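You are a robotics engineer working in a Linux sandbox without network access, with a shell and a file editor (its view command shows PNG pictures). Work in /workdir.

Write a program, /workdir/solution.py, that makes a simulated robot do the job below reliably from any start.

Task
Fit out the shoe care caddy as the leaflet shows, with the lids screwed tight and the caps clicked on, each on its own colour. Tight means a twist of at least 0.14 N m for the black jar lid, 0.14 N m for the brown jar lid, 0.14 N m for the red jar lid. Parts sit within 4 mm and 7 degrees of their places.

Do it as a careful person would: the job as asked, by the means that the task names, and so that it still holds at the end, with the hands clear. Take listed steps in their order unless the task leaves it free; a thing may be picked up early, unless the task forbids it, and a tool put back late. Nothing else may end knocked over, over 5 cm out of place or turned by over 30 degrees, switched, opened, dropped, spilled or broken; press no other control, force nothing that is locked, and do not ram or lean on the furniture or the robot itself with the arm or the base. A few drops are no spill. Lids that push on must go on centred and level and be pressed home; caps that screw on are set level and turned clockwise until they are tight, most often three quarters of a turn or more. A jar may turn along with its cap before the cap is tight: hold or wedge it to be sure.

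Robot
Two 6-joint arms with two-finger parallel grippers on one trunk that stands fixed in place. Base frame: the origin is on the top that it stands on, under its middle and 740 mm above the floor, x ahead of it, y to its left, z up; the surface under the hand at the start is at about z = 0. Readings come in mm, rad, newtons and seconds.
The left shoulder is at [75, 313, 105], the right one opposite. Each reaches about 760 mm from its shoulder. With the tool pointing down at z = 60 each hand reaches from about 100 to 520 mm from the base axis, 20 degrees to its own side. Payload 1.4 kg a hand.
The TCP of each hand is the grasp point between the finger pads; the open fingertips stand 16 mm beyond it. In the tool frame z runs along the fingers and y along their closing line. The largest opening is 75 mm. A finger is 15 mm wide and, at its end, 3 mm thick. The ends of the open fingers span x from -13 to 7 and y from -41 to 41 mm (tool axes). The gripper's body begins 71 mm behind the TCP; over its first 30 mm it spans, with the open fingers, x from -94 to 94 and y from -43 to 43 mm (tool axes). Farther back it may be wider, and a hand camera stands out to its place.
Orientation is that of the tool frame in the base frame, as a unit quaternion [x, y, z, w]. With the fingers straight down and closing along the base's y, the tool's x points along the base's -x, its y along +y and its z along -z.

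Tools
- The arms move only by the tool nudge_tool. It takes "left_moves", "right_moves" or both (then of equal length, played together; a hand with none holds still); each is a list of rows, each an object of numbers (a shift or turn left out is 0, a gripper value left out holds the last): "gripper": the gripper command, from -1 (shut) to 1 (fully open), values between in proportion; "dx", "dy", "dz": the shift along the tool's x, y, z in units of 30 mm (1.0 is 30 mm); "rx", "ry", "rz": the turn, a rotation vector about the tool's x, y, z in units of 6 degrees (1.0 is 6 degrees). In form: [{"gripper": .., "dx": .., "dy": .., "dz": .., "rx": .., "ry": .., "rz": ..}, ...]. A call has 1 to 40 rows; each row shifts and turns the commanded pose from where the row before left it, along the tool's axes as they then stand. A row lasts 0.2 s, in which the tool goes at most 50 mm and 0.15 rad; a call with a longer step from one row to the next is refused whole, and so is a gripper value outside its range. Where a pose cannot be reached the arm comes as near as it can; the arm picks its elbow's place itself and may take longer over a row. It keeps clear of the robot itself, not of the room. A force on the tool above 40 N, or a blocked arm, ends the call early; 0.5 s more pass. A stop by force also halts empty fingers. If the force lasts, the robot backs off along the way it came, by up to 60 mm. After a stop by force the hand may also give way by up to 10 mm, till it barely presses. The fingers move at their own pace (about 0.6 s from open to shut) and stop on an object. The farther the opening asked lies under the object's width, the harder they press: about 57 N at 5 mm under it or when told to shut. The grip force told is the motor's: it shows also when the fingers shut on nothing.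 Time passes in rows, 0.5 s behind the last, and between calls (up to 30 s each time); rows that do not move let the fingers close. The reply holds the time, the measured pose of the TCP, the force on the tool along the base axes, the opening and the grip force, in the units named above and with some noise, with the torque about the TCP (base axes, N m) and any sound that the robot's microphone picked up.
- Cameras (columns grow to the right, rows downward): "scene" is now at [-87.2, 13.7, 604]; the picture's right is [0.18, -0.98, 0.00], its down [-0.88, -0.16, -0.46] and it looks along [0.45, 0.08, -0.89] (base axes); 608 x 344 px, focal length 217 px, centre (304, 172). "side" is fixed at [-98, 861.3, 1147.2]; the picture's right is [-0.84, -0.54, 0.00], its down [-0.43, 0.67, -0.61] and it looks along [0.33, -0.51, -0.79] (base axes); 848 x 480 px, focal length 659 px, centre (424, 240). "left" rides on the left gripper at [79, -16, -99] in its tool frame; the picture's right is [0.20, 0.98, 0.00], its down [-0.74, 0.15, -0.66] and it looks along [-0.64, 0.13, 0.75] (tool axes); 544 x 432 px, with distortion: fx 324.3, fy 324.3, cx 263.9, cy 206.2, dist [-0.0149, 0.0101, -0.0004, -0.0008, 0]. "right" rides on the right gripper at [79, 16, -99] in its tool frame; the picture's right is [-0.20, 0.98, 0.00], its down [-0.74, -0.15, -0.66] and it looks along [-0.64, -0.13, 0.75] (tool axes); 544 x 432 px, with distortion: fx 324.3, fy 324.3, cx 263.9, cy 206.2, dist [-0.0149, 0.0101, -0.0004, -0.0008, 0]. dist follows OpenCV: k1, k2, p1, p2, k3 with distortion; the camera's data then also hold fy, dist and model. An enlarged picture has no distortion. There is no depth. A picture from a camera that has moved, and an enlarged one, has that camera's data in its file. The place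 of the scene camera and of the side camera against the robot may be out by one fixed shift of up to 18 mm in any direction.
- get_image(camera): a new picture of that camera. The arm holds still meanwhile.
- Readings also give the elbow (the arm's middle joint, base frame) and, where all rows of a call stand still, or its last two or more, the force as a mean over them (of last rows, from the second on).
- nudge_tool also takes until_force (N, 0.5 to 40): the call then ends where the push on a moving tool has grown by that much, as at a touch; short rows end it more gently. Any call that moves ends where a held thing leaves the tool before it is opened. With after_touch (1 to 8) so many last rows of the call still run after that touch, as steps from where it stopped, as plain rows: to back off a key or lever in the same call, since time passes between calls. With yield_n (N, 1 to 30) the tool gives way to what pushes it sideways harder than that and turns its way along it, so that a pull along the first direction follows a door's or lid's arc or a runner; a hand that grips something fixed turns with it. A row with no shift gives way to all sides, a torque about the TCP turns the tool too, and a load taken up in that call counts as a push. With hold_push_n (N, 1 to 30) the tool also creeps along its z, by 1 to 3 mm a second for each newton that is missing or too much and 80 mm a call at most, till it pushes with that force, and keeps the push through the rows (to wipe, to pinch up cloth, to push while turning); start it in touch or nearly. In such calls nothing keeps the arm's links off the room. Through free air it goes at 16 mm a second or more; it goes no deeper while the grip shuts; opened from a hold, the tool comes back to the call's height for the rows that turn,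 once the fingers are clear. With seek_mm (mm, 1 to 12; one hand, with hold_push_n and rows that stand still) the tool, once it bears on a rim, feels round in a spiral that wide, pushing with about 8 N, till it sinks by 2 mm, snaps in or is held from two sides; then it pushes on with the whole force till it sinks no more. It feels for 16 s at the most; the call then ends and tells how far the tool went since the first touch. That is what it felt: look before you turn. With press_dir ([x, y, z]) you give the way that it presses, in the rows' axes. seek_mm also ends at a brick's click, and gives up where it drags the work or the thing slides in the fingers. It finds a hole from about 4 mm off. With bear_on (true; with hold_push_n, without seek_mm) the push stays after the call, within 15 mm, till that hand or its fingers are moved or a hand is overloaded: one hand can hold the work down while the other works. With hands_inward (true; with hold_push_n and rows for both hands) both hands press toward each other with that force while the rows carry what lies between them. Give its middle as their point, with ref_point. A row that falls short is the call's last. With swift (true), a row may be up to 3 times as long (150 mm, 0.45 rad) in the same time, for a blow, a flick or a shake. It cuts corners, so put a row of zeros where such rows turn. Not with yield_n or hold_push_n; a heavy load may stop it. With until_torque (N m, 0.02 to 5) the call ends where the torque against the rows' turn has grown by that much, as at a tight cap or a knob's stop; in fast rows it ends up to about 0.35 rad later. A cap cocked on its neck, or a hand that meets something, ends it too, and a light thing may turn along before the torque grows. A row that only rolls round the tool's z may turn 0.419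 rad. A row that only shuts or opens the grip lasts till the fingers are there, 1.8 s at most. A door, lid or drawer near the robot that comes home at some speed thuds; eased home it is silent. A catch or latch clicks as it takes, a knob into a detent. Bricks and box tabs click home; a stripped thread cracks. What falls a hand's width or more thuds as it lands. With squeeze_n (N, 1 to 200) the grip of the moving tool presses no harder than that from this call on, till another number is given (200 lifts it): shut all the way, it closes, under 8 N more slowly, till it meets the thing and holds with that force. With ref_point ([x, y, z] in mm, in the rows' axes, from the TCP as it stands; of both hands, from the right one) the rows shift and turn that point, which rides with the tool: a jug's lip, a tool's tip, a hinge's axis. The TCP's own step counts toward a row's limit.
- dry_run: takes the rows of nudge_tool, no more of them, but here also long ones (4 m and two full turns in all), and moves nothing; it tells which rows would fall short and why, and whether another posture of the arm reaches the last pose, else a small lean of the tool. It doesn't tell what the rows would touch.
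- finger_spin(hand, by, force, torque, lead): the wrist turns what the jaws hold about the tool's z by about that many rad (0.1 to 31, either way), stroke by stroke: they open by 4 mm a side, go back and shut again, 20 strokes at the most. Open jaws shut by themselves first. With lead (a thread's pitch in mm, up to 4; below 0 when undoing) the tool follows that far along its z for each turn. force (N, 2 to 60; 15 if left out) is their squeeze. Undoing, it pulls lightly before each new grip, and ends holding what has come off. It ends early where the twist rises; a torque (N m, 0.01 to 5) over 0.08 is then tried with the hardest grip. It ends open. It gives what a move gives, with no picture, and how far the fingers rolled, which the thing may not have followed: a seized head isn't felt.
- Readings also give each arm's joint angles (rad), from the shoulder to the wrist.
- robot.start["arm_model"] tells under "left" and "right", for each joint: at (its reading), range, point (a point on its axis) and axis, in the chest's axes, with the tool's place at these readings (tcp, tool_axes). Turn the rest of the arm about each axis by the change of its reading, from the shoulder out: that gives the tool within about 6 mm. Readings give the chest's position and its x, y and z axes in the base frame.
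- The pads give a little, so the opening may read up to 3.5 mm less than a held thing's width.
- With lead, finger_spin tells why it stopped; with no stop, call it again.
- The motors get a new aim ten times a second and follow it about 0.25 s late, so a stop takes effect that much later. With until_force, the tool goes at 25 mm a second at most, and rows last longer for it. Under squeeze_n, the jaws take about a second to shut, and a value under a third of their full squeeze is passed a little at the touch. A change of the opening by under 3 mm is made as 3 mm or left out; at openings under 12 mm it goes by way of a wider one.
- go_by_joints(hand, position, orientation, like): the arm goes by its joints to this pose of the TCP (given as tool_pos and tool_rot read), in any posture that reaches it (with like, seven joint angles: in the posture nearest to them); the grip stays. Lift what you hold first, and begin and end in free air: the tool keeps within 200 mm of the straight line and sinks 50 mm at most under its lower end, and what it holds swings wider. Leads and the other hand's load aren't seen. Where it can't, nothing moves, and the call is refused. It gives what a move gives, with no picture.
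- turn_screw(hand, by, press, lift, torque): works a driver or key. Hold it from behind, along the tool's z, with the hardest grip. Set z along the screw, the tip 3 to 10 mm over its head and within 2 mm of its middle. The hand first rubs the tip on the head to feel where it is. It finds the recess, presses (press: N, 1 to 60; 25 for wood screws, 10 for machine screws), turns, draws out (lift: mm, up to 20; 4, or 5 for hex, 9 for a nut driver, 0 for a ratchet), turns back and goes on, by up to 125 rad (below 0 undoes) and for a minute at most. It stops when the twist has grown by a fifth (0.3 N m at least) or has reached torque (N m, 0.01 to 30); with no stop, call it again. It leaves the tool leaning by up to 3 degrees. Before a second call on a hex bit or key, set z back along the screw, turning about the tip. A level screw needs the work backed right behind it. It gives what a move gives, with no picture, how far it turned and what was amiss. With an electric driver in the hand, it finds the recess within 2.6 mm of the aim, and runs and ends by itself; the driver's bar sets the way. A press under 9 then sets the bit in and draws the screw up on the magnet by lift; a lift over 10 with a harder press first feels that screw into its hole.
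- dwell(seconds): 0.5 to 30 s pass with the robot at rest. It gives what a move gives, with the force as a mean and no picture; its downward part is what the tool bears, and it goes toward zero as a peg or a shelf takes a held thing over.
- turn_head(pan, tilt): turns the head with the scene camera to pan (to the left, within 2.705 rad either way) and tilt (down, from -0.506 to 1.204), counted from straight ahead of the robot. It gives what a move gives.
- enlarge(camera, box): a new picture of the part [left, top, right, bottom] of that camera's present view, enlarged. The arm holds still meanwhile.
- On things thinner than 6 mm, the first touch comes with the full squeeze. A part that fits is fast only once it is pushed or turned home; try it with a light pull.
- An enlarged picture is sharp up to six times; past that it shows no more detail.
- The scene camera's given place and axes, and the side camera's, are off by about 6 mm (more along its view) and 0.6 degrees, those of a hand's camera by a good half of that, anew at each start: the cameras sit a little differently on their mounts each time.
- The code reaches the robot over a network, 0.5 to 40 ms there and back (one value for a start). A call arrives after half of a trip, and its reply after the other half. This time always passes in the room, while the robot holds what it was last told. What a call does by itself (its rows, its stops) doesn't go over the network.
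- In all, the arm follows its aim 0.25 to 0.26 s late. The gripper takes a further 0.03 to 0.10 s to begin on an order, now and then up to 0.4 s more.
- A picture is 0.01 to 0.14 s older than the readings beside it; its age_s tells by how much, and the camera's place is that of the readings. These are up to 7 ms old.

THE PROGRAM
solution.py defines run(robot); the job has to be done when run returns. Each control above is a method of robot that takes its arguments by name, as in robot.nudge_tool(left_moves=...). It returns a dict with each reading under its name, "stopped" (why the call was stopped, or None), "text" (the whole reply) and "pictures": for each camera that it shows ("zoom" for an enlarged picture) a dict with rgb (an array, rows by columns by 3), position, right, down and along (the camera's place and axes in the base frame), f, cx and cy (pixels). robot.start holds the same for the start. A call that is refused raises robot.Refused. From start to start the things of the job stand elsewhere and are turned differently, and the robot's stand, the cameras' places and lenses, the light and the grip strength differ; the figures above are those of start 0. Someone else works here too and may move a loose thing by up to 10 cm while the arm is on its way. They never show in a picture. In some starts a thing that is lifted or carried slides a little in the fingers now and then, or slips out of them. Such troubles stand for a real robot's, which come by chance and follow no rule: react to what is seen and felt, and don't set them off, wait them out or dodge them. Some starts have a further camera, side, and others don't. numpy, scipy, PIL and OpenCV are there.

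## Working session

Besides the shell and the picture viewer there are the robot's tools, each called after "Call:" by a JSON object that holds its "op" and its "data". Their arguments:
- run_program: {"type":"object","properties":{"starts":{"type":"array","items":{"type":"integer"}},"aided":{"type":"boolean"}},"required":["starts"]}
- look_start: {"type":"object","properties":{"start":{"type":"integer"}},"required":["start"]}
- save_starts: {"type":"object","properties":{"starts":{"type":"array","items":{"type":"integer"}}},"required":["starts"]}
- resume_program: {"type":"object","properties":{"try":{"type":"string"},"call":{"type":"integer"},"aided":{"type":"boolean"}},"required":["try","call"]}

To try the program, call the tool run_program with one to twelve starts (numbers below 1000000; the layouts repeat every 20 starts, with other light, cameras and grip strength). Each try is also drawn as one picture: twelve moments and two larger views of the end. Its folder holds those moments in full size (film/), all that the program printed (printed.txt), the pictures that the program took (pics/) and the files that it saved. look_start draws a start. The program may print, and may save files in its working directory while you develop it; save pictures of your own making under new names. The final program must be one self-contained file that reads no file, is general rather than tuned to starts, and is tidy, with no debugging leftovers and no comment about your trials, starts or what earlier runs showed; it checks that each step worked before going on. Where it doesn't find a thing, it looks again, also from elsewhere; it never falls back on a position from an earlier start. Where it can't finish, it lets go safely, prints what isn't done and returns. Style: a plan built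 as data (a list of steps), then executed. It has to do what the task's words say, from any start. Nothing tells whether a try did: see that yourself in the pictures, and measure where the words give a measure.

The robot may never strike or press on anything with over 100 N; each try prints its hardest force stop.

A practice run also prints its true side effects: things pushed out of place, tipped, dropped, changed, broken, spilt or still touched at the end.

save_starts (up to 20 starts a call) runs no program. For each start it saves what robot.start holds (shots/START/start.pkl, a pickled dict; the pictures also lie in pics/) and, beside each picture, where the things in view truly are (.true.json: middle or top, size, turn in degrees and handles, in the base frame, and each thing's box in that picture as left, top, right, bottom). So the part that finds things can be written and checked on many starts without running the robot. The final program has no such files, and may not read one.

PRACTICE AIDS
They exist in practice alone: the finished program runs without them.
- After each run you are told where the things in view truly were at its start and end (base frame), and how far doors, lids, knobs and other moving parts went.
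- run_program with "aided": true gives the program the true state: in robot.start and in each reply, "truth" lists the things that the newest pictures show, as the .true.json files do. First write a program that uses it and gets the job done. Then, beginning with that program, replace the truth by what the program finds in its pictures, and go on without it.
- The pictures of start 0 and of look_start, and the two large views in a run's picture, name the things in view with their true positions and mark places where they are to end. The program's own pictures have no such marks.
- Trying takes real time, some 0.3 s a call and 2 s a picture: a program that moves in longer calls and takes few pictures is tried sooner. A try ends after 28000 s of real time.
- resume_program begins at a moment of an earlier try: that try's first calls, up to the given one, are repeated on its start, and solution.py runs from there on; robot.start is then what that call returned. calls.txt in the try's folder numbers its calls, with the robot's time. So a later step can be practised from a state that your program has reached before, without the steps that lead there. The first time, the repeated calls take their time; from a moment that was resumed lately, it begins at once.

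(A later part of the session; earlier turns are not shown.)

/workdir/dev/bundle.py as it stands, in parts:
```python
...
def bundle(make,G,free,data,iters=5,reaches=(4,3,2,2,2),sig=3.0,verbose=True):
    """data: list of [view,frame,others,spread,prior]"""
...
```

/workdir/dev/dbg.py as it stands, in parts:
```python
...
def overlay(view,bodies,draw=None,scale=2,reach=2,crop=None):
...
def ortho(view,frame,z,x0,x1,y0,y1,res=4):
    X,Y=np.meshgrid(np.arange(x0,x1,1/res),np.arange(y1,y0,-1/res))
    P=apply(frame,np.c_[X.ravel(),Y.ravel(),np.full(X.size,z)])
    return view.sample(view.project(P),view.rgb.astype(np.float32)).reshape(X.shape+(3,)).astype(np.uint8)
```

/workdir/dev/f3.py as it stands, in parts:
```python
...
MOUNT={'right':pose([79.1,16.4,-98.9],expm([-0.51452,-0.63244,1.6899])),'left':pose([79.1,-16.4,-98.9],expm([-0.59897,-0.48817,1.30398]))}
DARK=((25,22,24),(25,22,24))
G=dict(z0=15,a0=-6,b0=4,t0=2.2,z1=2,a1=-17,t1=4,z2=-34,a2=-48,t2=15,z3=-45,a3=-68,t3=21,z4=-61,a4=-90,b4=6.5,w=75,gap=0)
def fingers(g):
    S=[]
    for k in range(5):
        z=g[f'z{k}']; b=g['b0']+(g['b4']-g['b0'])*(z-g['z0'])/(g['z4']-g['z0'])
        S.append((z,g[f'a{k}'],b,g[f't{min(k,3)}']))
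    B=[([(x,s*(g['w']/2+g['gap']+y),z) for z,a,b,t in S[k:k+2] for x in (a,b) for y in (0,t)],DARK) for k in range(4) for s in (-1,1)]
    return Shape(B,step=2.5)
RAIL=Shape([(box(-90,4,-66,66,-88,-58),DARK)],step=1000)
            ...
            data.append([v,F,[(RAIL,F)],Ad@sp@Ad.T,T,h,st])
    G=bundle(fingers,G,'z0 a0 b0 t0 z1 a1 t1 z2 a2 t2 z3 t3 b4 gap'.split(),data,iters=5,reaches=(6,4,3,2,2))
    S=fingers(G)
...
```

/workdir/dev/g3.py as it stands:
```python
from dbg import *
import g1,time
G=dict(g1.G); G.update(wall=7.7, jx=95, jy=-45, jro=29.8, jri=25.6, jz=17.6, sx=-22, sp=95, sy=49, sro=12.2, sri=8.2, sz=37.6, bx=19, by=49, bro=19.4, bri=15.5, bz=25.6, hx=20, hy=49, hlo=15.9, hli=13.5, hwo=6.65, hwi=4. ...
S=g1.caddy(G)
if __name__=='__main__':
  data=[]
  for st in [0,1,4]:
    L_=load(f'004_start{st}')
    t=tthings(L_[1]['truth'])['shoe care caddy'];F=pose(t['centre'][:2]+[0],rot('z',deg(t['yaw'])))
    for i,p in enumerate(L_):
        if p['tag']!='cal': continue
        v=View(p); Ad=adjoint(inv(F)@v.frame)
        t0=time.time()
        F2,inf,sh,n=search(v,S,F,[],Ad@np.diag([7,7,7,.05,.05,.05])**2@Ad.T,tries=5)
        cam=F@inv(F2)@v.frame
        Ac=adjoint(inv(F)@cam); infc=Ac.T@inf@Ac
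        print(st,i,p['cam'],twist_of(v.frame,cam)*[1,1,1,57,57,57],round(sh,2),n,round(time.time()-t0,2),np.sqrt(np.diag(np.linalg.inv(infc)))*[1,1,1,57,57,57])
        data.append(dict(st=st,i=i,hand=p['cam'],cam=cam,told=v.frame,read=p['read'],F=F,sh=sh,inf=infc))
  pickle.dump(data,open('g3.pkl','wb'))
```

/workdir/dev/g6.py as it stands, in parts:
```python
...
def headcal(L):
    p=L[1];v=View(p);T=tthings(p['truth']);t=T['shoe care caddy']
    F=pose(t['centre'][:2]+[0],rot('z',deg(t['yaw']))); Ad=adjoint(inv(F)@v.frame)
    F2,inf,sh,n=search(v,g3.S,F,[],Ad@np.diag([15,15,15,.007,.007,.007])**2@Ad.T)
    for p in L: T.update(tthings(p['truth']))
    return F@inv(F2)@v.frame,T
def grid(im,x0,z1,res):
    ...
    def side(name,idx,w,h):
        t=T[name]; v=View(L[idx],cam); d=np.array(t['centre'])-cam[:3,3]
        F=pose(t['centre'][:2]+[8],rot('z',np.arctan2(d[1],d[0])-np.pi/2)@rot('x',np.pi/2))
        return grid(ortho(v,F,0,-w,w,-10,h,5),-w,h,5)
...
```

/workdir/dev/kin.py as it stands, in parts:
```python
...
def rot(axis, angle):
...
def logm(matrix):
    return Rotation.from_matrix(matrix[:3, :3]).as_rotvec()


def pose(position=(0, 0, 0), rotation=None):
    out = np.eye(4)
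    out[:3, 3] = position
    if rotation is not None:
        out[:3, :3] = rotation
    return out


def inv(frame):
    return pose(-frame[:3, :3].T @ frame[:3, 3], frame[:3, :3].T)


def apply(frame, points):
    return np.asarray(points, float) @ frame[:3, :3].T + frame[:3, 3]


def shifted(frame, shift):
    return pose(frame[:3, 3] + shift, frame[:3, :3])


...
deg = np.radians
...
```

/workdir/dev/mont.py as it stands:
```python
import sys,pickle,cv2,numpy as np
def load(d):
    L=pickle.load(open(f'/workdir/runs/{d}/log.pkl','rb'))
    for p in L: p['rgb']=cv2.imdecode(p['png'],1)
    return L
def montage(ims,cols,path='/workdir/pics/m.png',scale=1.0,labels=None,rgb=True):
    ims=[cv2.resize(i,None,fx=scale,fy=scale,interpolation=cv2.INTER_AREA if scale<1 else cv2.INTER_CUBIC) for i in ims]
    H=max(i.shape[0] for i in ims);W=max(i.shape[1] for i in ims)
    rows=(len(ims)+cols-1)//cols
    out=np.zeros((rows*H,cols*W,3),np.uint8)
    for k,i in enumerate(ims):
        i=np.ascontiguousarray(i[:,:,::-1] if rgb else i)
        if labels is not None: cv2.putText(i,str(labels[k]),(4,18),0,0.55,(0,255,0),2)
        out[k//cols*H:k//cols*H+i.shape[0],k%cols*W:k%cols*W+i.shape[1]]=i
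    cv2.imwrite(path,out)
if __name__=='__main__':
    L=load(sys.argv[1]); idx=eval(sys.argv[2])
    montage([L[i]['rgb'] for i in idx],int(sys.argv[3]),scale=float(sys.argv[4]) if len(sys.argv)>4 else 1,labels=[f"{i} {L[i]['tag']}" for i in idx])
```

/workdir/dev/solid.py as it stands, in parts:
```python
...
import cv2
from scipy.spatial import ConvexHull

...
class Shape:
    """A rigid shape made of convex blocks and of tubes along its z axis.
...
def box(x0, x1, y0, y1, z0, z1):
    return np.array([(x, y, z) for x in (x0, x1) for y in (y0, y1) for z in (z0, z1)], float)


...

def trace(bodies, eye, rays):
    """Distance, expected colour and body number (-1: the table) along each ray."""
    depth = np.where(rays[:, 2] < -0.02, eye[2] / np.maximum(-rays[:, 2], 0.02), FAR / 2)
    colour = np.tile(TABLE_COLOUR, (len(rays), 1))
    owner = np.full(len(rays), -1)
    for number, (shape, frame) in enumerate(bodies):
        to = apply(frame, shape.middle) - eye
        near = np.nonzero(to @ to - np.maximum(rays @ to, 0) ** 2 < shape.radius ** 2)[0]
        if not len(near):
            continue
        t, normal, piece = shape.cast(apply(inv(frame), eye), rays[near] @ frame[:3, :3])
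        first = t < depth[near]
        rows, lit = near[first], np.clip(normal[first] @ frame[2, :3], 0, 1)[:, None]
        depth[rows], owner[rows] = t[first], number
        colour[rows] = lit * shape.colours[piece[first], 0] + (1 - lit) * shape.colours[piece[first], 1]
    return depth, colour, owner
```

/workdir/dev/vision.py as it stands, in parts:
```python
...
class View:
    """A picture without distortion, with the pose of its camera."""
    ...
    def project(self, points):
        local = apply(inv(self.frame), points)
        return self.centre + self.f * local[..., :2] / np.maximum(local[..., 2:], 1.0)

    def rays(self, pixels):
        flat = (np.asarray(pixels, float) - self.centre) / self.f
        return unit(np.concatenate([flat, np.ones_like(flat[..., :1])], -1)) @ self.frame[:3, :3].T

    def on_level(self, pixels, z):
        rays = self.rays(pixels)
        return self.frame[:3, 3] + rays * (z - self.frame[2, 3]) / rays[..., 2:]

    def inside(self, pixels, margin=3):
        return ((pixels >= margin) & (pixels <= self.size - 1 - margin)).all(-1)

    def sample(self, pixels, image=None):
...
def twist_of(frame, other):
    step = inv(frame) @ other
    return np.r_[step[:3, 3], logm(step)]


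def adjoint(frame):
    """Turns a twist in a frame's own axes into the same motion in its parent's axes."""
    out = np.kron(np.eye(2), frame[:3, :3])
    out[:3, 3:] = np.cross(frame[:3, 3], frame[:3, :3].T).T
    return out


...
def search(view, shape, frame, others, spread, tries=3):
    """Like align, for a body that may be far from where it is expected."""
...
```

View /workdir/pics/m.png

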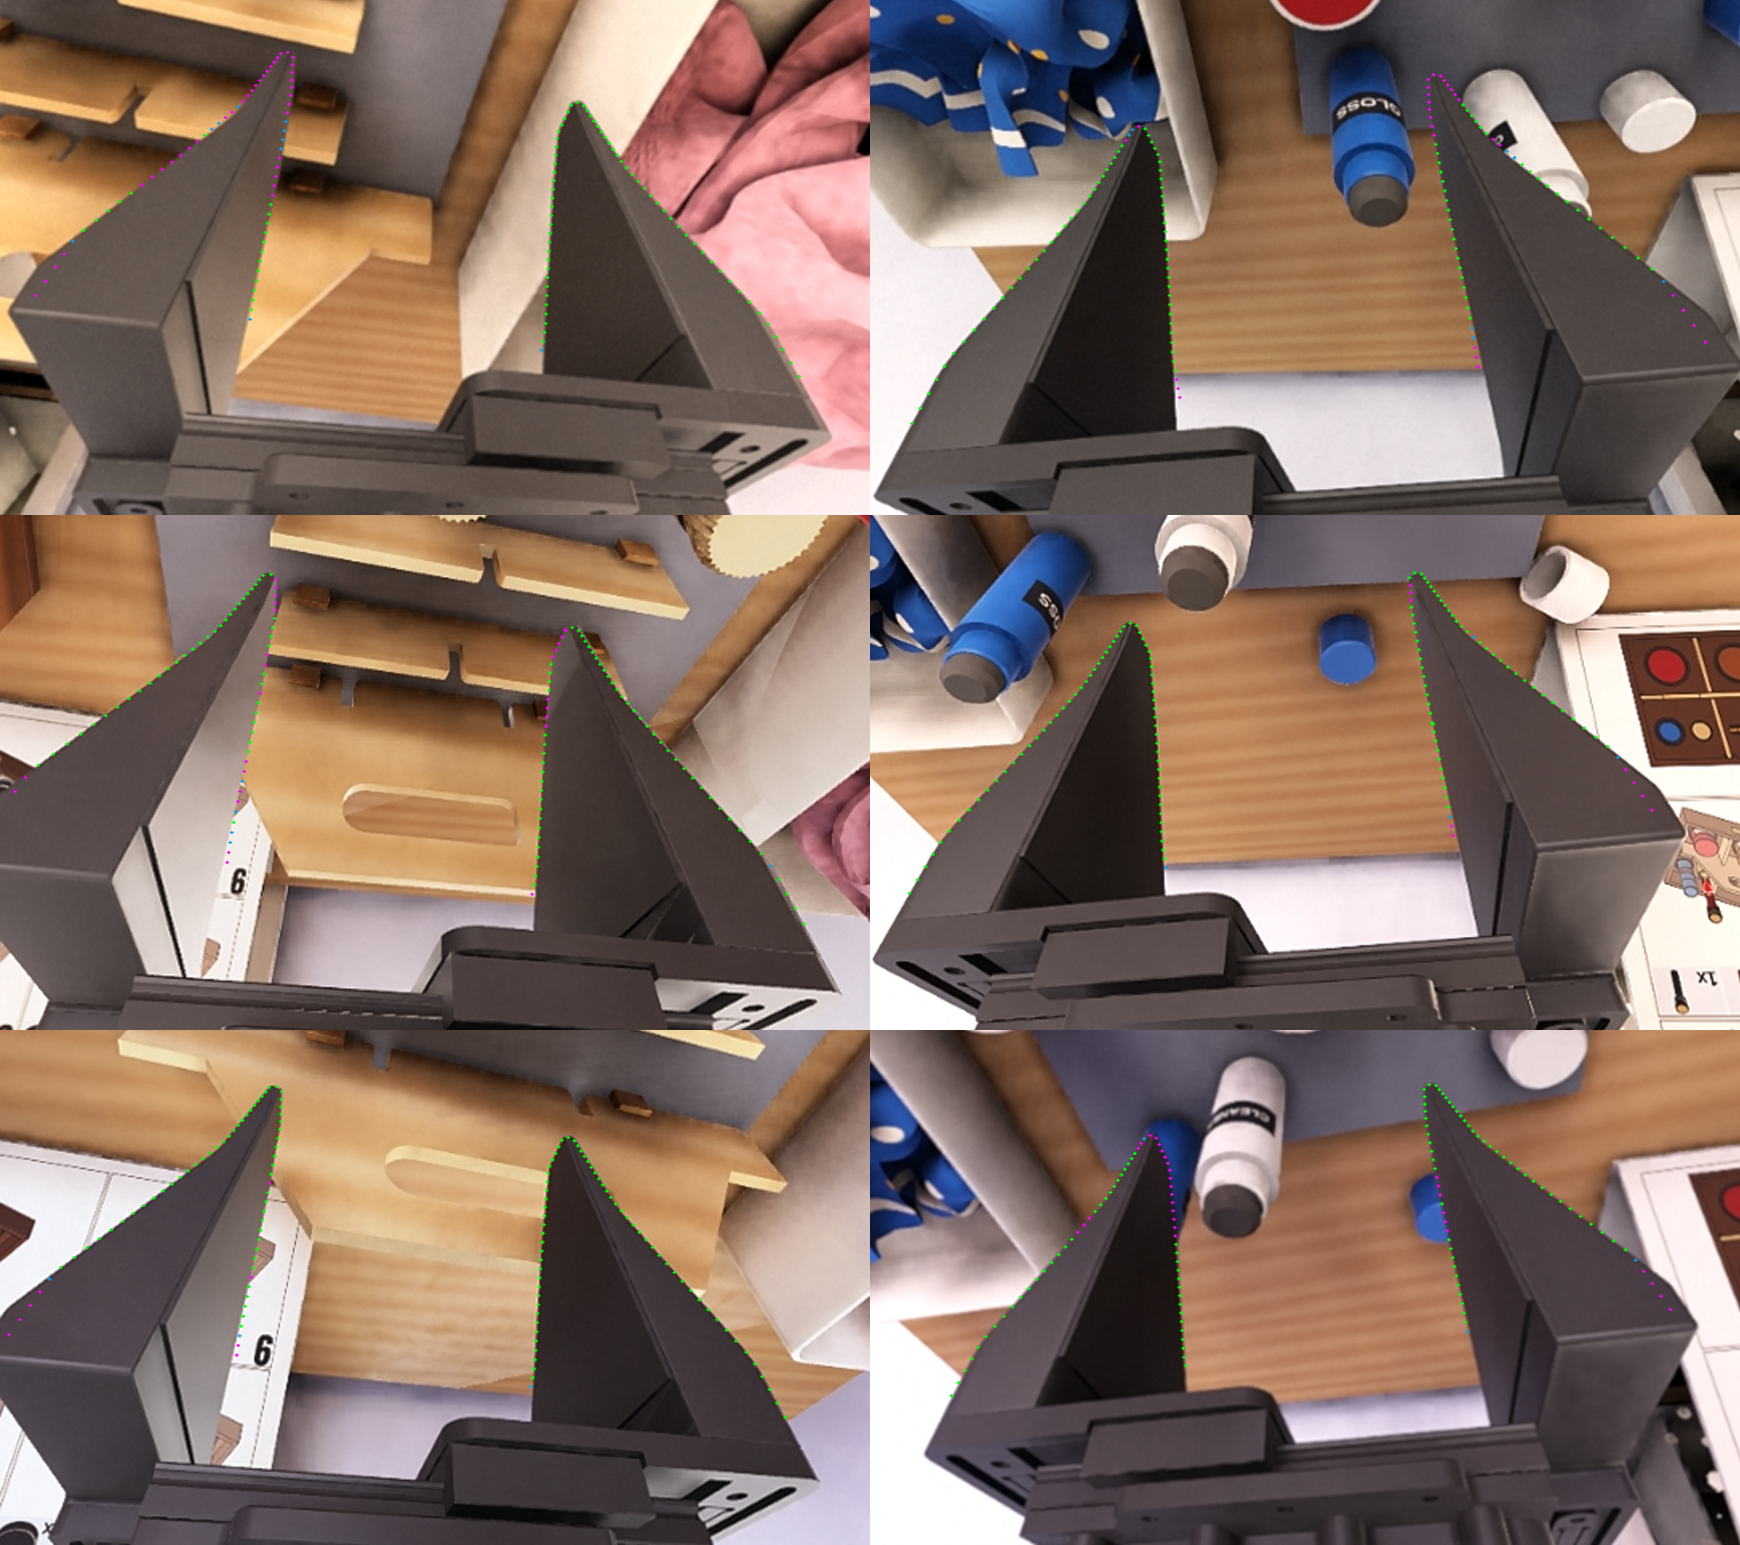

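```bash
cd /workdir/dev; python - <<'E'
import re
s=open('f3.py').read()
s=s.replace("s*(g['w']/2+g['gap']+y),z) for z,a,b,t in S[k:k+2] for x in (a,b) for y in (0,t)]","s*(g['w']/2+g['gap']+y),z) for z,a,b,t in S[k:k+2] for x in (a,b) for y in (g['sl']*(g['z0']-z)/77,t)]")
s=s.replace("G=dict(z0=15,a0=-6,b0=4,t0=2.2,z1=2,a1=-17,t1=4,z2=-34,a2=-48,t2=15,z3=-45,a3=-68,t3=21,z4=-61,a4=-90,b4=6.5,w=75,gap=0)","G=dict(z0=16,a0=-6,b0=4.5,t0=2.7,z1=-5,a1=-23,t1=6,z2=-27,a2=-41,t2=13,z3=-47,a3=-70,t3=22,z4=-61,a4=-90,b4=8,w=75,gap=0,sl=1.5)")
s=s.replace("'z0 a0 b0 t0 z1 a1 t1 z2 a2 t2 z3 t3 b4 gap'","'z0 a0 b0 t0 a1 t1 a2 t2 t3 b4 sl'").replace("iters=5,reaches=(6,4,3,2,2)","iters=7,reaches=(6,5,4,3,2,2)")
s+='''
    L=load('006_start8')
    for p in L[:10]:
        h=p['cam'];T=pose([0,0,300],DOWN);v=View(p,T@MOUNT[h]);Ad=adjoint(MOUNT[h]); w=p['read'][h+'_grip_width']
        F,inf,sh,n=search(v,fingers({**G,'w':w}),T,[(RAIL,T)],Ad@sp@Ad.T)
        print(h,w,twist_of(MOUNT[h],inv(F)@v.frame)*[1,1,1,57,57,57],round(sh,2),n)
'''
open('f3.py','w').write(s)
E
python f3.py
python - <<'E'
from mont import *
L=load('004_start0'); print([(i,p['cam'],p['tag']) for i,p in enumerate(L)])
A=load('005_start8');B=load('005_start1')
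montage([A[3]['rgb'],A[13]['rgb'],A[14]['rgb'],A[2]['rgb'],A[4]['rgb'],B[2]['rgb']],3)
E
```

```text
0 share 0.652 step 2.8
1 share 0.839 step 1.84
2 share 0.847 step 1.08
3 share 0.849 step 0.69
4 share 0.849 step 0.16
5 share 0.848 step 0.06
6 share 0.848 step 0.02
z0=16.95, a0=-5.49(±0.7), b0=6.07(±0.7), t0=3.20, a1=-27.68(±0.7), t1=7.02, a2=-46.79(±0.8), t2=16.08(±0.2), t3=25.05(±0.4), b4=3.93(±0.8), sl=4.29(±0.2)
left [-0.5  -1.19  1.06  0.05  0.03  0.14] [1.94 2.31 3.26 0.14 0.12 0.21]
right [ 0.82 -0.93  1.55 -0.03  0.03 -0.2 ] [2.46 2.34 4.87 0.12 0.11 0.16]
left 75.0 [-0.88  0.53  1.2  -0.12  0.1   0.22] 0.91 128
right 75.0 [ 0.16 -1.33  1.15  0.18  0.16 -0.1 ] 0.97 126
left 53.0 [-1.18  0.37  0.62 -0.2   0.19  0.18] 0.9 135
right 53.0 [ 0.43 -1.6   0.5   0.04  0.07 -0.05] 0.97 130
left 30.0 [-1.5  -0.03  0.26 -0.29  0.38  0.15] 0.94 101
right 30.0 [ 0.87 -2.31  0.85 -0.13 -0.2  -0.01] 0.96 98
left 6.0 [-2.37 -0.28 -0.48 -0.22  0.74 -0.15] 0.8 131
right 6.0 [ 1.53 -2.66  0.15 -0.14 -0.49  0.23] 0.91 128
left 0.0 [-0.98 -1.28 -3.89  0.14  0.07  0.17] 0.85 67
right 0.0 [ 0.56 -3.61 -4.3   0.26 -0.01 -0.06] 0.92 65
[(0, 'scene', 'wide'), (1, 'scene', 'caddy'), (2, 'scene', 'right'), (3, 'scene', 'left'), (4, 'scene', 'leaf'), (5, 'left', 'mat'), (6, 'left', 'mat'), (7, 'left', 'cal'), (8, 'left', 'cal'), (9, 'left', 'cal'), (10, 'left', 'cal'), (11, 'left', 'cal'), (12, 'left', 'cal'), (13, 'left', 'cal'), (14, 'right', 'mat'), (15, 'right', 'mat'), (16, 'right', 'cal'), (17, 'right', 'cal'), (18, 'right', 'cal'), (19, 'right', 'cal'), (20, 'right', 'cal'), (21, 'right', 'cal'), (22, 'right', 'cal')]
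```

View /workdir/pics/m.png

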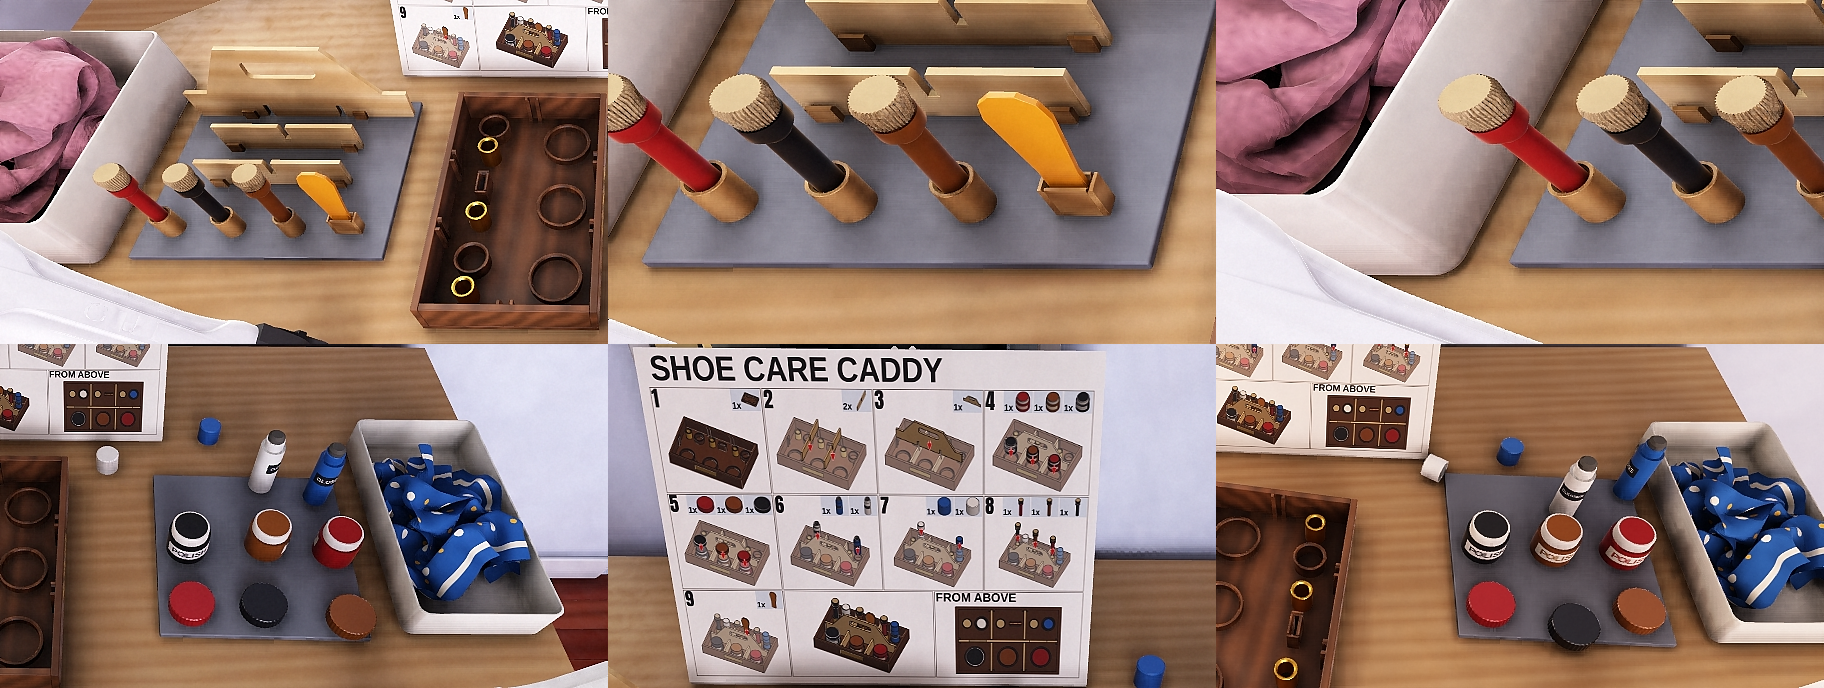

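```bash
cd /workdir/dev; cat > h1.py <<'E'
from dbg import *
import g6,g3
L=load('005_start8'); cam,T=g6.headcal(L)
s=pickle.load(open('/workdir/shots/8/start.pkl','rb'))
v=View(s['pictures']['side']);t=T['shoe care caddy']
F=pose(t['centre'][:2]+[0],rot('z',deg(t['yaw']))); Ad=adjoint(inv(F)@v.frame)
F2,inf,sh,n=search(v,g3.S,F,[],Ad@np.diag([15,15,15,.007,.007,.007])**2@Ad.T); v.frame=F@inv(F2)@v.frame; side=v
if __name__=='__main__':
    print(sh)
    R=pose([442,433,0],rot('z',deg(-90)))
    a=g6.grid(ortho(View(L[3],cam),R,8,-200,200,-260,100,2.2),-200,100,2.2)
    R2=pose([330,-200,0],rot('z',deg(-90)))
    b=g6.grid(ortho(View(L[2],cam),R2,8,-200,200,-160,200,2.2),-200,200,2.2)
    c=cv2.resize(side.rgb[40:480,150:700],None,fx=1.6,fy=1.6,interpolation=cv2.INTER_CUBIC)
    d=cv2.resize(L[0]['rgb'][20:240],None,fx=1.45,fy=1.45,interpolation=cv2.INTER_CUBIC)
    montage([a,b,c,d],2)
E
python h1.py
```

```text
0.6379859783301466
```

View /workdir/pics/m.png

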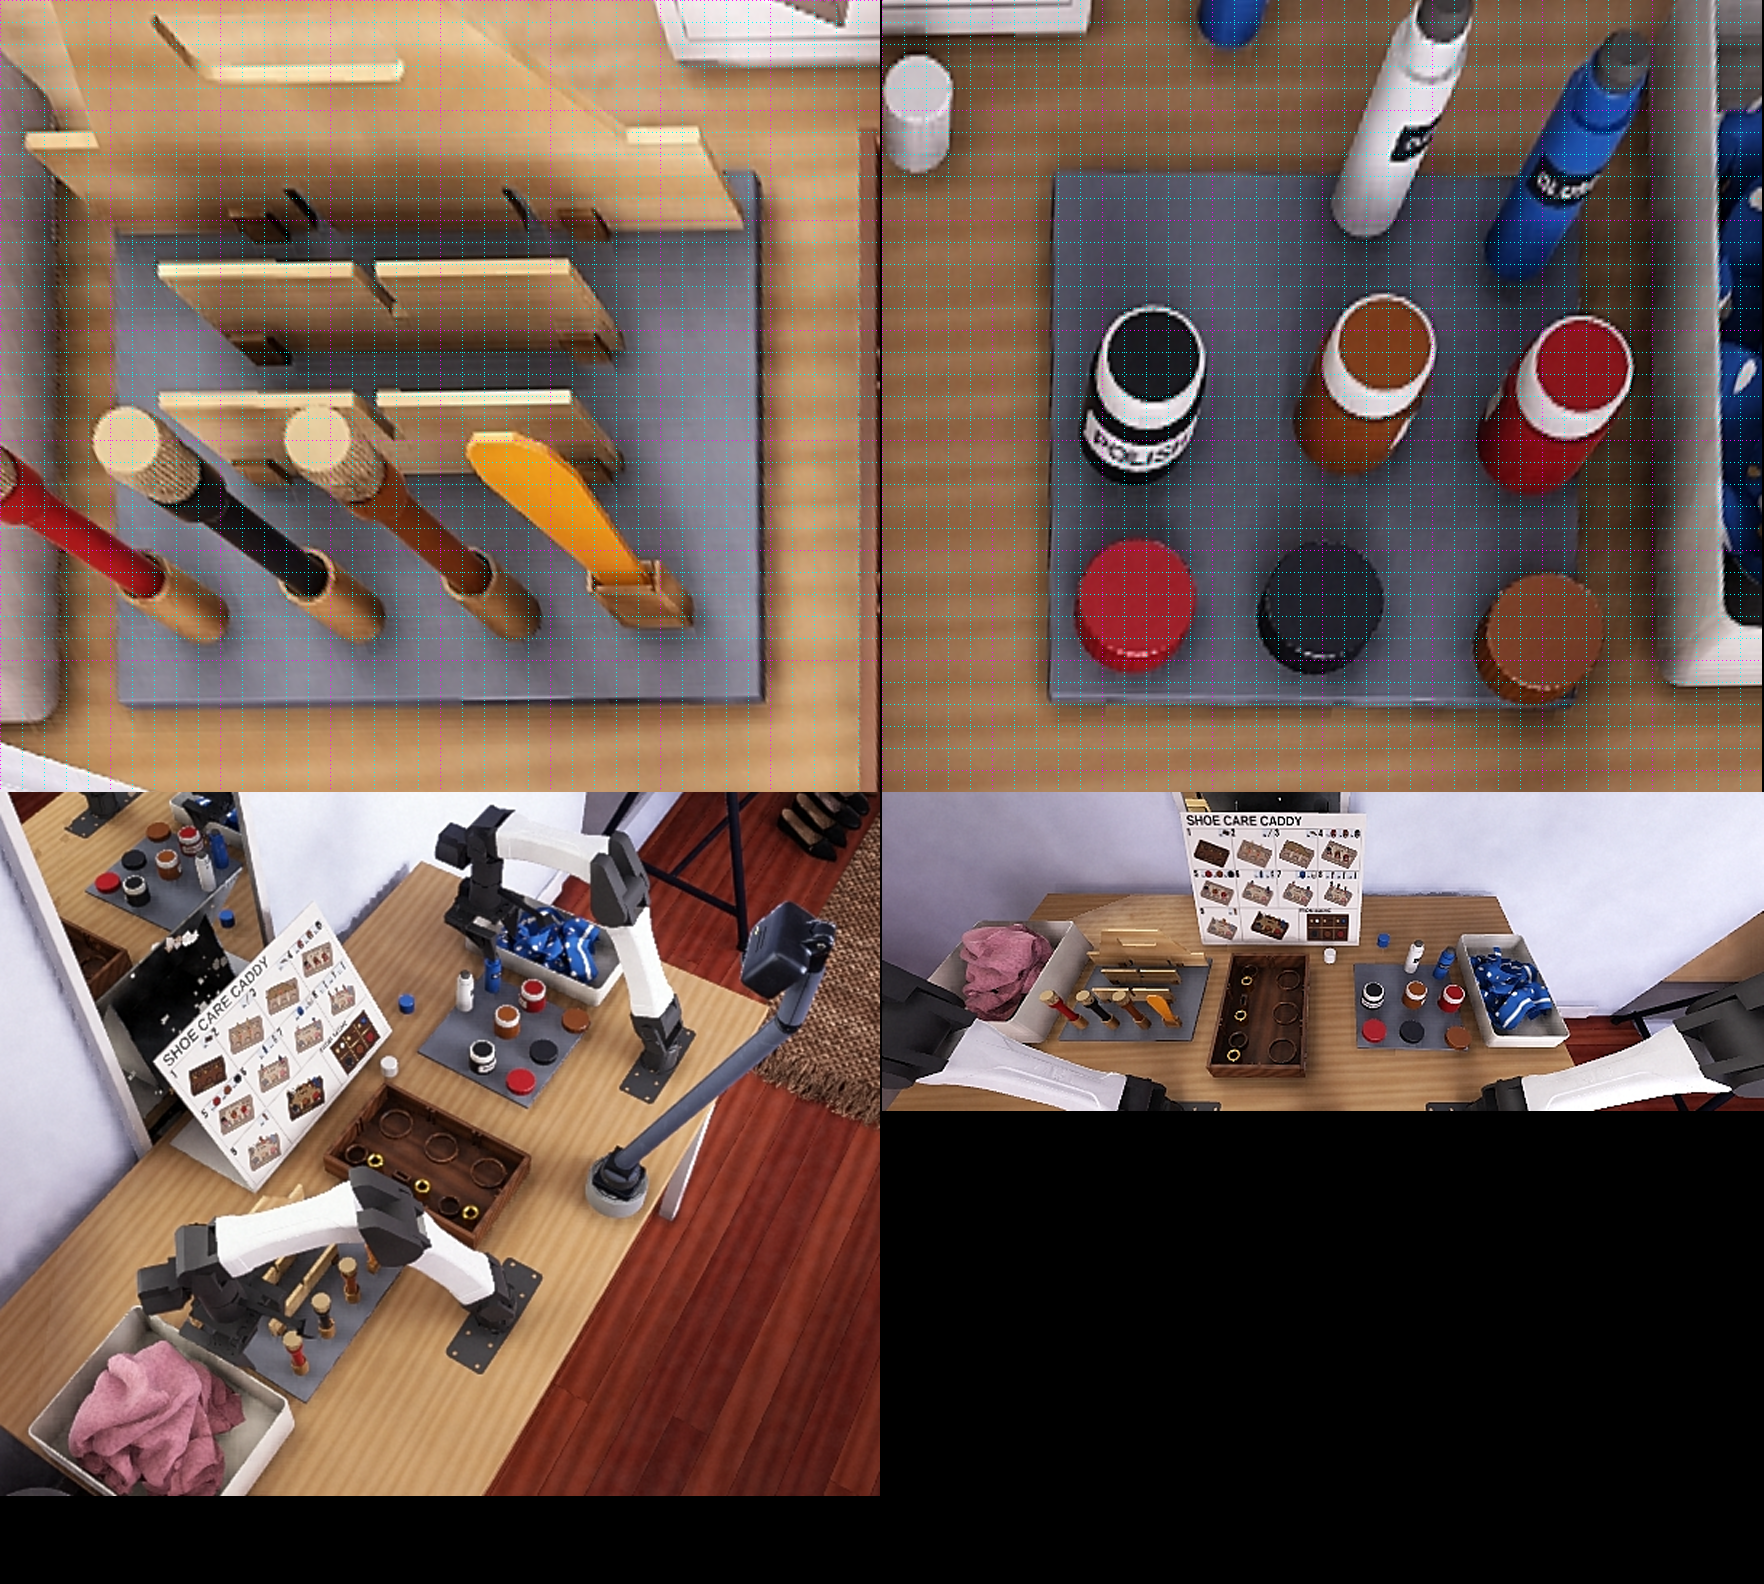

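```bash
cd /workdir/dev; cat > h2.py <<'E'
from h1 import *
head=View(L[0],cam)
S=lambda x,y:np.array([x/1.6+150-0.2,(y-792)/1.6+40-0.2]);H=lambda x,y:np.array([(x-882)/1.45-0.15,(y-792)/1.45+20-0.15])
def tri(a,b):
    A=np.zeros((3,3));r=np.zeros(3)
    for v,p in((side,S(*a)),(head,H(*b))):
        d=v.rays(p);M=np.eye(3)-np.outer(d,d);A+=M;r+=M@v.frame[:3,3]
    x=np.linalg.solve(A,r); return x,np.linalg.norm(head.project(x)-H(*b)).round(1)
for n,a,b in [('TL',(153,1062),(1178,812)),('TR',(315,902),(1367,813)),('BL',(255,1190),(1203,947)),('BR',(392,1028),(1360,946)),
 ('Lfr',(140,1305),(1075,920)),('Lfl',(28,1432),(968,922)),('Rnl',(598,995),(1490,1040)),('Rfl',(455,925),(1456,935))]: print(n,*tri(a,b))
for z in (110,130): print(z,side.on_level(np.array([S(295,1428),S(140,1305),S(28,1432)]),z))
for z in (60,70): print(z,head.on_level(np.array([H(1490,1040),H(1456,935),H(1518,935),H(1570,1040)]),z))
print(side.on_level(np.array([S(170,1143),S(255,1190)]),0))
E
python h2.py
```

```text
TL [666.52 329.57 267.68] 0.5
TR [666.2  -93.51 266.91] 0.5
BL [517.91 323.94   0.66] 1.7
BR [ 522.31 -100.84    2.23] 0.9
Lfr [502.62 607.52  93.  ] 0.7
Lfl [487.12 841.57 108.79] 2.1
Rnl [ 215.56 -347.52   46.28] 0.6
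Rfl [ 543.91 -361.22   33.38] 3.4
110 [[185.3  638.34 110.  ]
 [491.34 612.53 110.  ]
 [494.33 839.33 110.  ]]
130 [[179.24 642.56 130.  ]
 [481.03 617.11 130.  ]
 [483.97 840.76 130.  ]]
60 [[ 206.7  -337.84   60.  ]
 [ 503.2  -333.45   60.  ]
 [ 505.59 -489.91   60.  ]
 [ 208.91 -499.17   60.  ]]
70 [[ 201.43 -331.9    70.  ]
 [ 492.67 -327.58   70.  ]
 [ 495.03 -481.26   70.  ]
 [ 203.61 -490.36   70.  ]]
[[712.65 323.     0.  ]
 [524.92 319.82   0.  ]]
```

```bash
cd /workdir/dev; cat > h3.py <<'E'
from dbg import *
import g6
for st in [0,1,2,3,4,5,7,8,9,10]:
    L=load(f'005_start{st}'); cam,T=g6.headcal(L)
    V=[View(p,cam) for p in L]
    def col(pt,idx=None):
        out=[]
        for v in (V if idx is None else [V[i] for i in idx]):
            px=v.project(np.array(pt)+np.random.default_rng(0).uniform(-5,5,(30,3))*[1,1,0])
            if v.inside(px).all(): out.append(np.median(v.sample(px),0))
        return np.array(out).round().astype(int)
    top=lambda n:col(T[n]['centre'][:2]+[T[n]['foot_top_z'][1]])
    if st<2: print(top('red jar lid').tolist())
    print(st,'table',col([130,0,0],[0])[0],col([600,-250,0],[0])[0],col([150,480,0],[0])[0],*[(n[:5],top(n)[-1].tolist()) for n in ['red jar lid','brown jar lid','black jar lid']])
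for st in [0,1,4]:
    L=load(f'004_start{st}')
    print([ (p['cam'][0],np.median(p['rgb'][400:430,200:300].reshape(-1,3),0).astype(int).tolist(),int(p['rgb'].mean())) for p in L[5:]])
E
python h3.py
```

```text
[[178, 45, 50], [196, 51, 57], [172, 42, 47], [209, 56, 63]]
0 table [176 126  80] [151 110  76] [209 187 176] ('red j', [209, 56, 63]) ('brown', [186, 102, 49]) ('black', [59, 57, 63])
[[170, 38, 43], [212, 56, 64], [174, 40, 45], [205, 53, 61], [205, 54, 61]]
1 table [34 21 17] [150 104  71] [232 220 209] ('red j', [205, 54, 61]) ('brown', [181, 101, 63]) ('black', [60, 55, 61])
2 table [123  76  59] [163 115  87] [236 225 238] ('red j', [226, 62, 80]) ('brown', [202, 108, 51]) ('black', [66, 63, 80])
3 table [144 105  74] [142 107  83] [191 160 130] ('red j', [182, 46, 58]) ('brown', [145, 85, 59]) ('black', [45, 46, 58])
4 table [174 121  77] [158 112  77] [253 245 244] ('red j', [222, 55, 63]) ('brown', [179, 100, 63]) ('black', [59, 57, 64])
5 table [115  82  55] [138 101  76] [182 165 169] ('red j', [190, 45, 58]) ('brown', [162, 90, 55]) ('black', [53, 49, 59])
7 table [78 44 28] [160 109  75] [236 215 206] ('red j', [242, 62, 74]) ('brown', [224, 128, 72]) ('black', [68, 59, 64])
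8 table [130  91  61] [132  96  72] [181 171 183] ('red j', [205, 52, 65]) ('brown', [159, 89, 58]) ('black', [49, 48, 61])
9 table [136  98  66] [138 104  77] [177 171 178] ('red j', [192, 52, 64]) ('brown', [158, 94, 63]) ('black', [51, 52, 63])
10 table [92 64 42] [157 119  89] [198 183 170] ('red j', [208, 69, 75]) ('brown', [141, 72, 35]) ('black', [47, 46, 57])
[('l', [67, 56, 52], 123), ('l', [70, 59, 53], 118), ('l', [86, 75, 68], 95), ('l', [61, 52, 47], 90), ('l', [80, 68, 62], 79), ('l', [64, 53, 47], 85), ('l', [88, 78, 72], 79), ('l', [89, 77, 71], 99), ('l', [58, 48, 44], 76), ('r', [75, 70, 73], 115), ('r', [57, 50, 48], 101), ('r', [73, 62, 58], 102), ('r', [53, 46, 43], 94), ('r', [66, 57, 53], 101), ('r', [71, 63, 61], 96), ('r', [77, 68, 64], 91), ('r', [51, 44, 41], 99), ('r', [61, 54, 53], 107)]
[('l', [46, 37, 34], 124), ('l', [47, 39, 38], 141), ('l', [49, 42, 43], 95), ('l', [47, 39, 39], 94), ('l', [65, 52, 47], 110), ('l', [46, 37, 35], 99), ('l', [145, 131, 125], 95), ('l', [49, 43, 44], 91), ('l', [55, 47, 48], 114), ('r', [74, 62, 60], 105), ('r', [55, 46, 44], 112), ('r', [85, 71, 68], 125), ('r', [68, 55, 53], 119), ('r', [63, 52, 51], 96), ('r', [102, 88, 85], 95), ('r', [84, 68, 66], 123), ('r', [65, 55, 53], 93), ('r', [95, 78, 74], 101)]
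[('l', [39, 36, 36], 104), ('l', [36, 32, 31], 102), ('l', [42, 39, 39], 101), ('l', [58, 54, 56], 98), ('l', [67, 64, 60], 85), ('l', [68, 63, 65], 90), ('l', [47, 45, 45], 88), ('l', [83, 79, 73], 108), ('l', [35, 33, 30], 78), ('r', [53, 47, 46], 96), ('r', [65, 59, 61], 100), ('r', [56, 51, 51], 89), ('r', [61, 56, 57], 103), ('r', [61, 56, 59], 105), ('r', [72, 64, 64], 110), ('r', [67, 59, 61], 93), ('r', [72, 65, 66], 94), ('r', [61, 55, 55], 94)]
```

```bash
cd /workdir/dev; cat >> vision.py <<'E'


def likeness(colours, colour):
    """Near 1 where a colour could be the given one in more or less light."""
    ratio = np.log(colours + 25.0) - np.log(np.asarray(colour, np.float32) + 25.0)
    shade = ratio.mean(-1)
    return np.exp(-0.5 * (shade / 0.38) ** 2 - 0.5 * ((ratio * ratio).sum(-1) - 3 * shade * shade) / 0.17 ** 2)


def balance(view, bodies):
    """Take the camera's exposure and colour cast out of the view."""
    pixels = np.random.default_rng(0).uniform(0, 1, (500, 2)) * view.size
    expected = trace(bodies, view.frame[:3, 3], view.rays(pixels))[1]
    seen = view.sample(pixels)
    good = likeness(seen, expected) > 0.15
    if good.sum() > 40:
        gain = np.median((expected[good] + 5) / (seen[good] + 5), axis=0)
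        view.soft = view.soft * np.clip(gain, 0.7, 1.4).astype(np.float32)


def surface(view, shape, frame, others, count):
    """Points that the body covers in the view and points just beside it, each
    with the body's colour there and a mark (1 on it, -1 beside it)."""
    eye = view.frame[:3, 3]
    corners = view.project(apply(frame, np.vstack(shape.corners)))
    hull = cv2.contourArea(cv2.convexHull(corners.astype(np.float32)))
    pitch = np.sqrt(min(hull, 4 * view.size.prod()) / count) + 0.1
    low = np.maximum(corners.min(0), -view.size) - 2 * pitch
    high = np.minimum(corners.max(0), 2 * view.size) + 2 * pitch
    grid = np.stack(np.meshgrid(np.arange(low[0], high[0], pitch), np.arange(low[1], high[1], pitch)), -1)
    if not grid.size:
        return np.zeros((0, 3)), np.zeros((0, 3)), np.zeros(0)
    rays = view.rays(grid.reshape(-1, 2))
    depth, colour, owner = trace([(shape, frame), *others], eye, rays, flat=True)
    on = (owner == 0).reshape(grid.shape[:2])
    away, nearest = distance_transform_edt(~on, return_indices=True)
    source = np.ravel_multi_index(nearest, on.shape).ravel()
    keep = on.any() & (away.ravel() < 1.5) & (depth > depth[source] - 12)
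    points = apply(inv(frame), eye + rays * depth[source, None])
    return points[keep], colour[source][keep], np.where(on.ravel(), 1, -1)[keep]


def scan(view, shape, frames, others, radius, pitch, count=6):
    """Slide a body over the table from each of the given poses, as far as radius,
    and give the poses in which its colours fit best, with their scores."""
    line = np.arange(-int(radius / pitch), int(radius / pitch) + 1) * pitch
    shifts = np.stack(np.meshgrid(line, line, [0.0]), -1).reshape(-1, 3)
    palette = shape.colours.reshape(-1, 3)
    palette = palette[np.sort(np.unique(palette, axis=0, return_index=True)[1])]
    maps = np.array([np.pad(likeness(view.soft, colour), 1, constant_values=0.3) for colour in palette], np.float32)
    moves = (shifts @ view.frame[:3, :3]).astype(np.float32)
    found = []
    for frame in frames:
        points, colours, marks = surface(view, shape, frame, others, 130)
        if (marks > 0).sum() < 8 or (marks < 0).sum() < 4:
            continue
        which = np.abs(colours[:, None] - palette).sum(-1).argmin(1)
        local = apply(inv(view.frame) @ frame, points).astype(np.float32)

        def fit(rows, picks):
            moved = local[picks] + moves[rows, None]
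            pixels = view.centre + 1.5 + view.f * moved[..., :2] / np.maximum(moved[..., 2:], 1.0)
            u, v = np.clip(pixels, 0, view.size + 1).astype(int).transpose(2, 0, 1)
            return maps[which[picks], v, u].mean(1)

        on, beside = np.nonzero(marks > 0)[0], np.nonzero(marks < 0)[0]
        score = fit(slice(None), on[::len(on) // 8])
        rows = np.nonzero(score > max(0.2, 0.55 * score.max()))[0]
        score = np.zeros(len(shifts), np.float32)
        score[rows] = fit(rows, on) - 0.6 * fit(rows, beside)
        peaks = (score >= cv2.dilate(score.reshape(len(line), -1), np.ones((5, 5))).ravel()) & (score > 0.1)
        found += [(float(score[k]), shifted(frame, shifts[k])) for k in np.nonzero(peaks)[0]]
    return sorted(found, key=lambda entry: -entry[0])[:count]


def colour_fit(view, shape, frame, others):
    """How well the pixels that a body should cover have its colours (0 to 1)."""
    points, colours, marks = surface(view, shape, frame, others, 300)
    pixels = view.project(apply(frame, points))
    keep = (marks > 0) & view.inside(pixels)
    return float(likeness(view.sample(pixels[keep]), colours[keep]).mean()) if keep.sum() > 3 else 0.0
E
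python - <<'E'
s=open('/workdir/dev/solid.py').read()
s=s.replace("def trace(bodies, eye, rays):\n    \"\"\"Distance, expected colour and body number (-1: the table) along each ray.\"\"\"","def trace(bodies, eye, rays, flat=False):\n    \"\"\"Distance, expected colour and body number (-1: the table) along each ray.\n    With flat, each face has either the colour of a top or that of a side.\"\"\"")
s=s.replace("        depth[rows], owner[rows] = t[first], number\n","        depth[rows], owner[rows], lit = t[first], number, lit.round() if flat else lit\n")
s=s.replace("from scipy.spatial import ConvexHull","from scipy.ndimage import distance_transform_edt\nfrom scipy.spatial import ConvexHull")
open('/workdir/dev/solid.py','w').write(s)
E
cat > h4.py <<'E'
from bundle import *
import g6,g3,os,time
WH=((232,226,222),(205,198,195))
def bin_(cloth):
  def make(g):
    a,b,h,t,c=g['a'],g['b'],g['h'],g['t'],g['c']
    B=[([(x*(a-k*c),s*(b-k*c-w),z) for x in(-1,1) for k,z in((1,0),(0,h)) for w in(0,t)],WH) for s in(-1,1)]
    B+=[([(s*(a-k*c-w),y*(b-k*c-t),z) for y in(-1,1) for k,z in((1,0),(0,h)) for w in(0,t)],WH) for s in(-1,1)]
    B+=[(box(-a+35,a-35,-b+20,b-20,0,g['k']),(cloth,cloth)),(box(-a+c,a-c,-b+c,b-c,0,4),((170,165,155),)*2)]
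    return Shape(B,step=5)
  return make
def leaflet(g):
    w,s,h=g['w'],g['s'],g['h']
    return Shape([([(x+d,y,z) for x,z in((0,0),(s,h)) for y in(-w,w) for d in(0,4)],((228,220,222),)*2)],step=6)
def mat(g): return Shape([(box(-g['a'],g['a'],-g['b'],g['b'],0,8),((112,110,124),(85,83,95)))],step=5)
if __name__=='__main__':
  items=[('rbin',bin_((25,75,160)),dict(a=152,b=82,h=55,t=5,c=5,k=40),[360,-430],[0,-8,8,-16,16],'a b h c t'),
       ('lbin',bin_((185,115,135)),dict(a=160,b=118,h=105,t=5,c=5,k=90),[340,720],[0,-8,8,-16,16],'a b h c t'),
       ('leaf',leaflet,dict(w=212,s=146,h=267),[520,100],[0,-6,6],'w s h'),
       ('mat',mat,dict(a=120,b=120),[330,-200],[0,-6,6],'a b')]
  D={i[0]:[] for i in items}; ims=[]
  for st in [0,1,2,3,4,5,7,8,9,10]:
    L=load(f'005_start{st}'); cam,T=g6.headcal(L); head=View(L[0],cam); balance(head,[])
    s=pickle.load(open(f'/workdir/shots/{st}/start.pkl','rb'))
    t=T['shoe care caddy'];F=pose(t['centre'][:2]+[0],rot('z',deg(t['yaw'])))
    views=[head]
    if 'side' in s['pictures']:
        v=View(s['pictures']['side']); Ad=adjoint(inv(F)@v.frame)
        F2,inf,sh,n=search(v,g3.S,F,[],Ad@np.diag([15,15,15,.007,.007,.007])**2@Ad.T); v.frame=F@inv(F2)@v.frame
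        if sh>0.5: views.append(v)
    B=[];out=[]
    for name,make,G,c,yaws,free in items:
        S=make(G);t0=time.time()
        r=scan(head,S,[pose(c+[0],rot('z',deg(y))) for y in yaws],[],200,8,1)
        F0=r[0][1]; sp=np.diag([8,8,.5,.001,.001,.06])**2
        F1,_,sh,n=search(head,S,F0,[],sp); B.append((S,F1))
        out.append(f"{name} {r[0][0]:.2f} {F1[:2,3].round()} {np.degrees(logm(F1)[2]):.0f} {sh:.2f} {time.time()-t0:.1f}s")
        for v in views: D[name].append([v,F1,[],np.diag([3,3,.5,.001,.001,.01])**2,F1])
    print(st,' | '.join(out)); ims.append(overlay(head,B,scale=1.5,crop=[0,20,608,230]))
  montage(ims,2)
  for name,make,G,c,yaws,free in items: bundle(make,G,free.split(),D[name],verbose=False,iters=7,reaches=(5,4,4,3,2))
E
python h4.py
```

```text
0 rbin 0.19 [ 368. -432.] 1 0.61 0.4s | lbin 0.35 [370. 746.] 2 0.29 0.4s | leaf 0.54 [529. 211.] 1 0.38 0.2s | mat 0.51 [ 365. -181.] 1 0.40 0.1s
1 rbin 0.10 [ 359. -527.] -1 0.51 0.3s | lbin 0.40 [384. 626.] -1 0.36 0.5s | leaf 0.48 [697. -57.] 1 0.33 0.2s | mat 0.39 [ 333. -300.] -4 0.60 0.2s
2 rbin 0.15 [ 362. -529.] -1 0.49 0.4s | lbin 0.35 [380. 634.] 1 0.35 0.4s | leaf 0.47 [523. -21.] -2 0.42 0.2s | mat 0.55 [ 344. -295.] -1 0.67 0.2s
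3 rbin 0.12 [ 464. -629.] 1 0.28 0.3s | lbin 0.37 [374. 728.] -0 0.29 0.4s | leaf 0.50 [732. -94.] 7 0.25 0.2s | mat 0.48 [ 338. -193.] -2 0.62 0.1s
4 rbin 0.13 [ 452. -629.] 0 0.28 0.2s | lbin 0.29 [343. 728.] -0 0.29 0.3s | leaf 0.49 [514. 258.] -0 0.50 0.1s | mat 0.47 [ 346. -194.] 0 0.45 0.1s
5 rbin 0.12 [ 314. -431.] 1 0.59 0.3s | lbin 0.33 [261. 726.] -0 0.33 0.3s | leaf 0.51 [476. 162.] -1 0.59 0.1s | mat 0.50 [ 295. -194.] 1 0.61 0.1s
7 rbin 0.11 [ 365. -528.] -0 0.49 0.2s | lbin 0.32 [379. 636.] 0 0.33 0.3s | leaf 0.48 [525.  80.] -1 0.57 0.1s | mat 0.48 [ 347. -303.] -0 0.46 0.1s
8 rbin 0.25 [ 370. -429.] -0 0.62 0.2s | lbin 0.36 [383. 742.] 8 0.28 0.3s | leaf 0.51 [522. 182.] 0 0.58 0.1s | mat 0.54 [ 337. -196.] -0 0.59 0.1s
9 rbin 0.19 [ 367. -431.] 0 0.66 0.2s | lbin 0.36 [333. 730.] 0 0.33 0.2s | leaf 0.50 [529. 226.] 0 0.53 0.1s | mat 0.49 [ 343. -197.] 2 0.56 0.1s
10 rbin 0.11 [ 313. -429.] -1 0.57 0.3s | lbin 0.30 [290. 726.] 0 0.38 0.2s | leaf 0.51 [596. -69.] 1 0.38 0.1s | mat 0.55 [ 289. -188.] -3 0.46 0.1s
a=152.43, b=82.67, h=51.41(±0.3), c=8.00(±0.2), t=6.89
a=160.87(±0.2), b=115.70, h=100.36(±0.3), c=2.72(±0.3), t=4.11
w=211.53(±0.6), s=147.24(±0.7), h=265.74(±0.6)
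a=120.50, b=119.82(±0.2)
```

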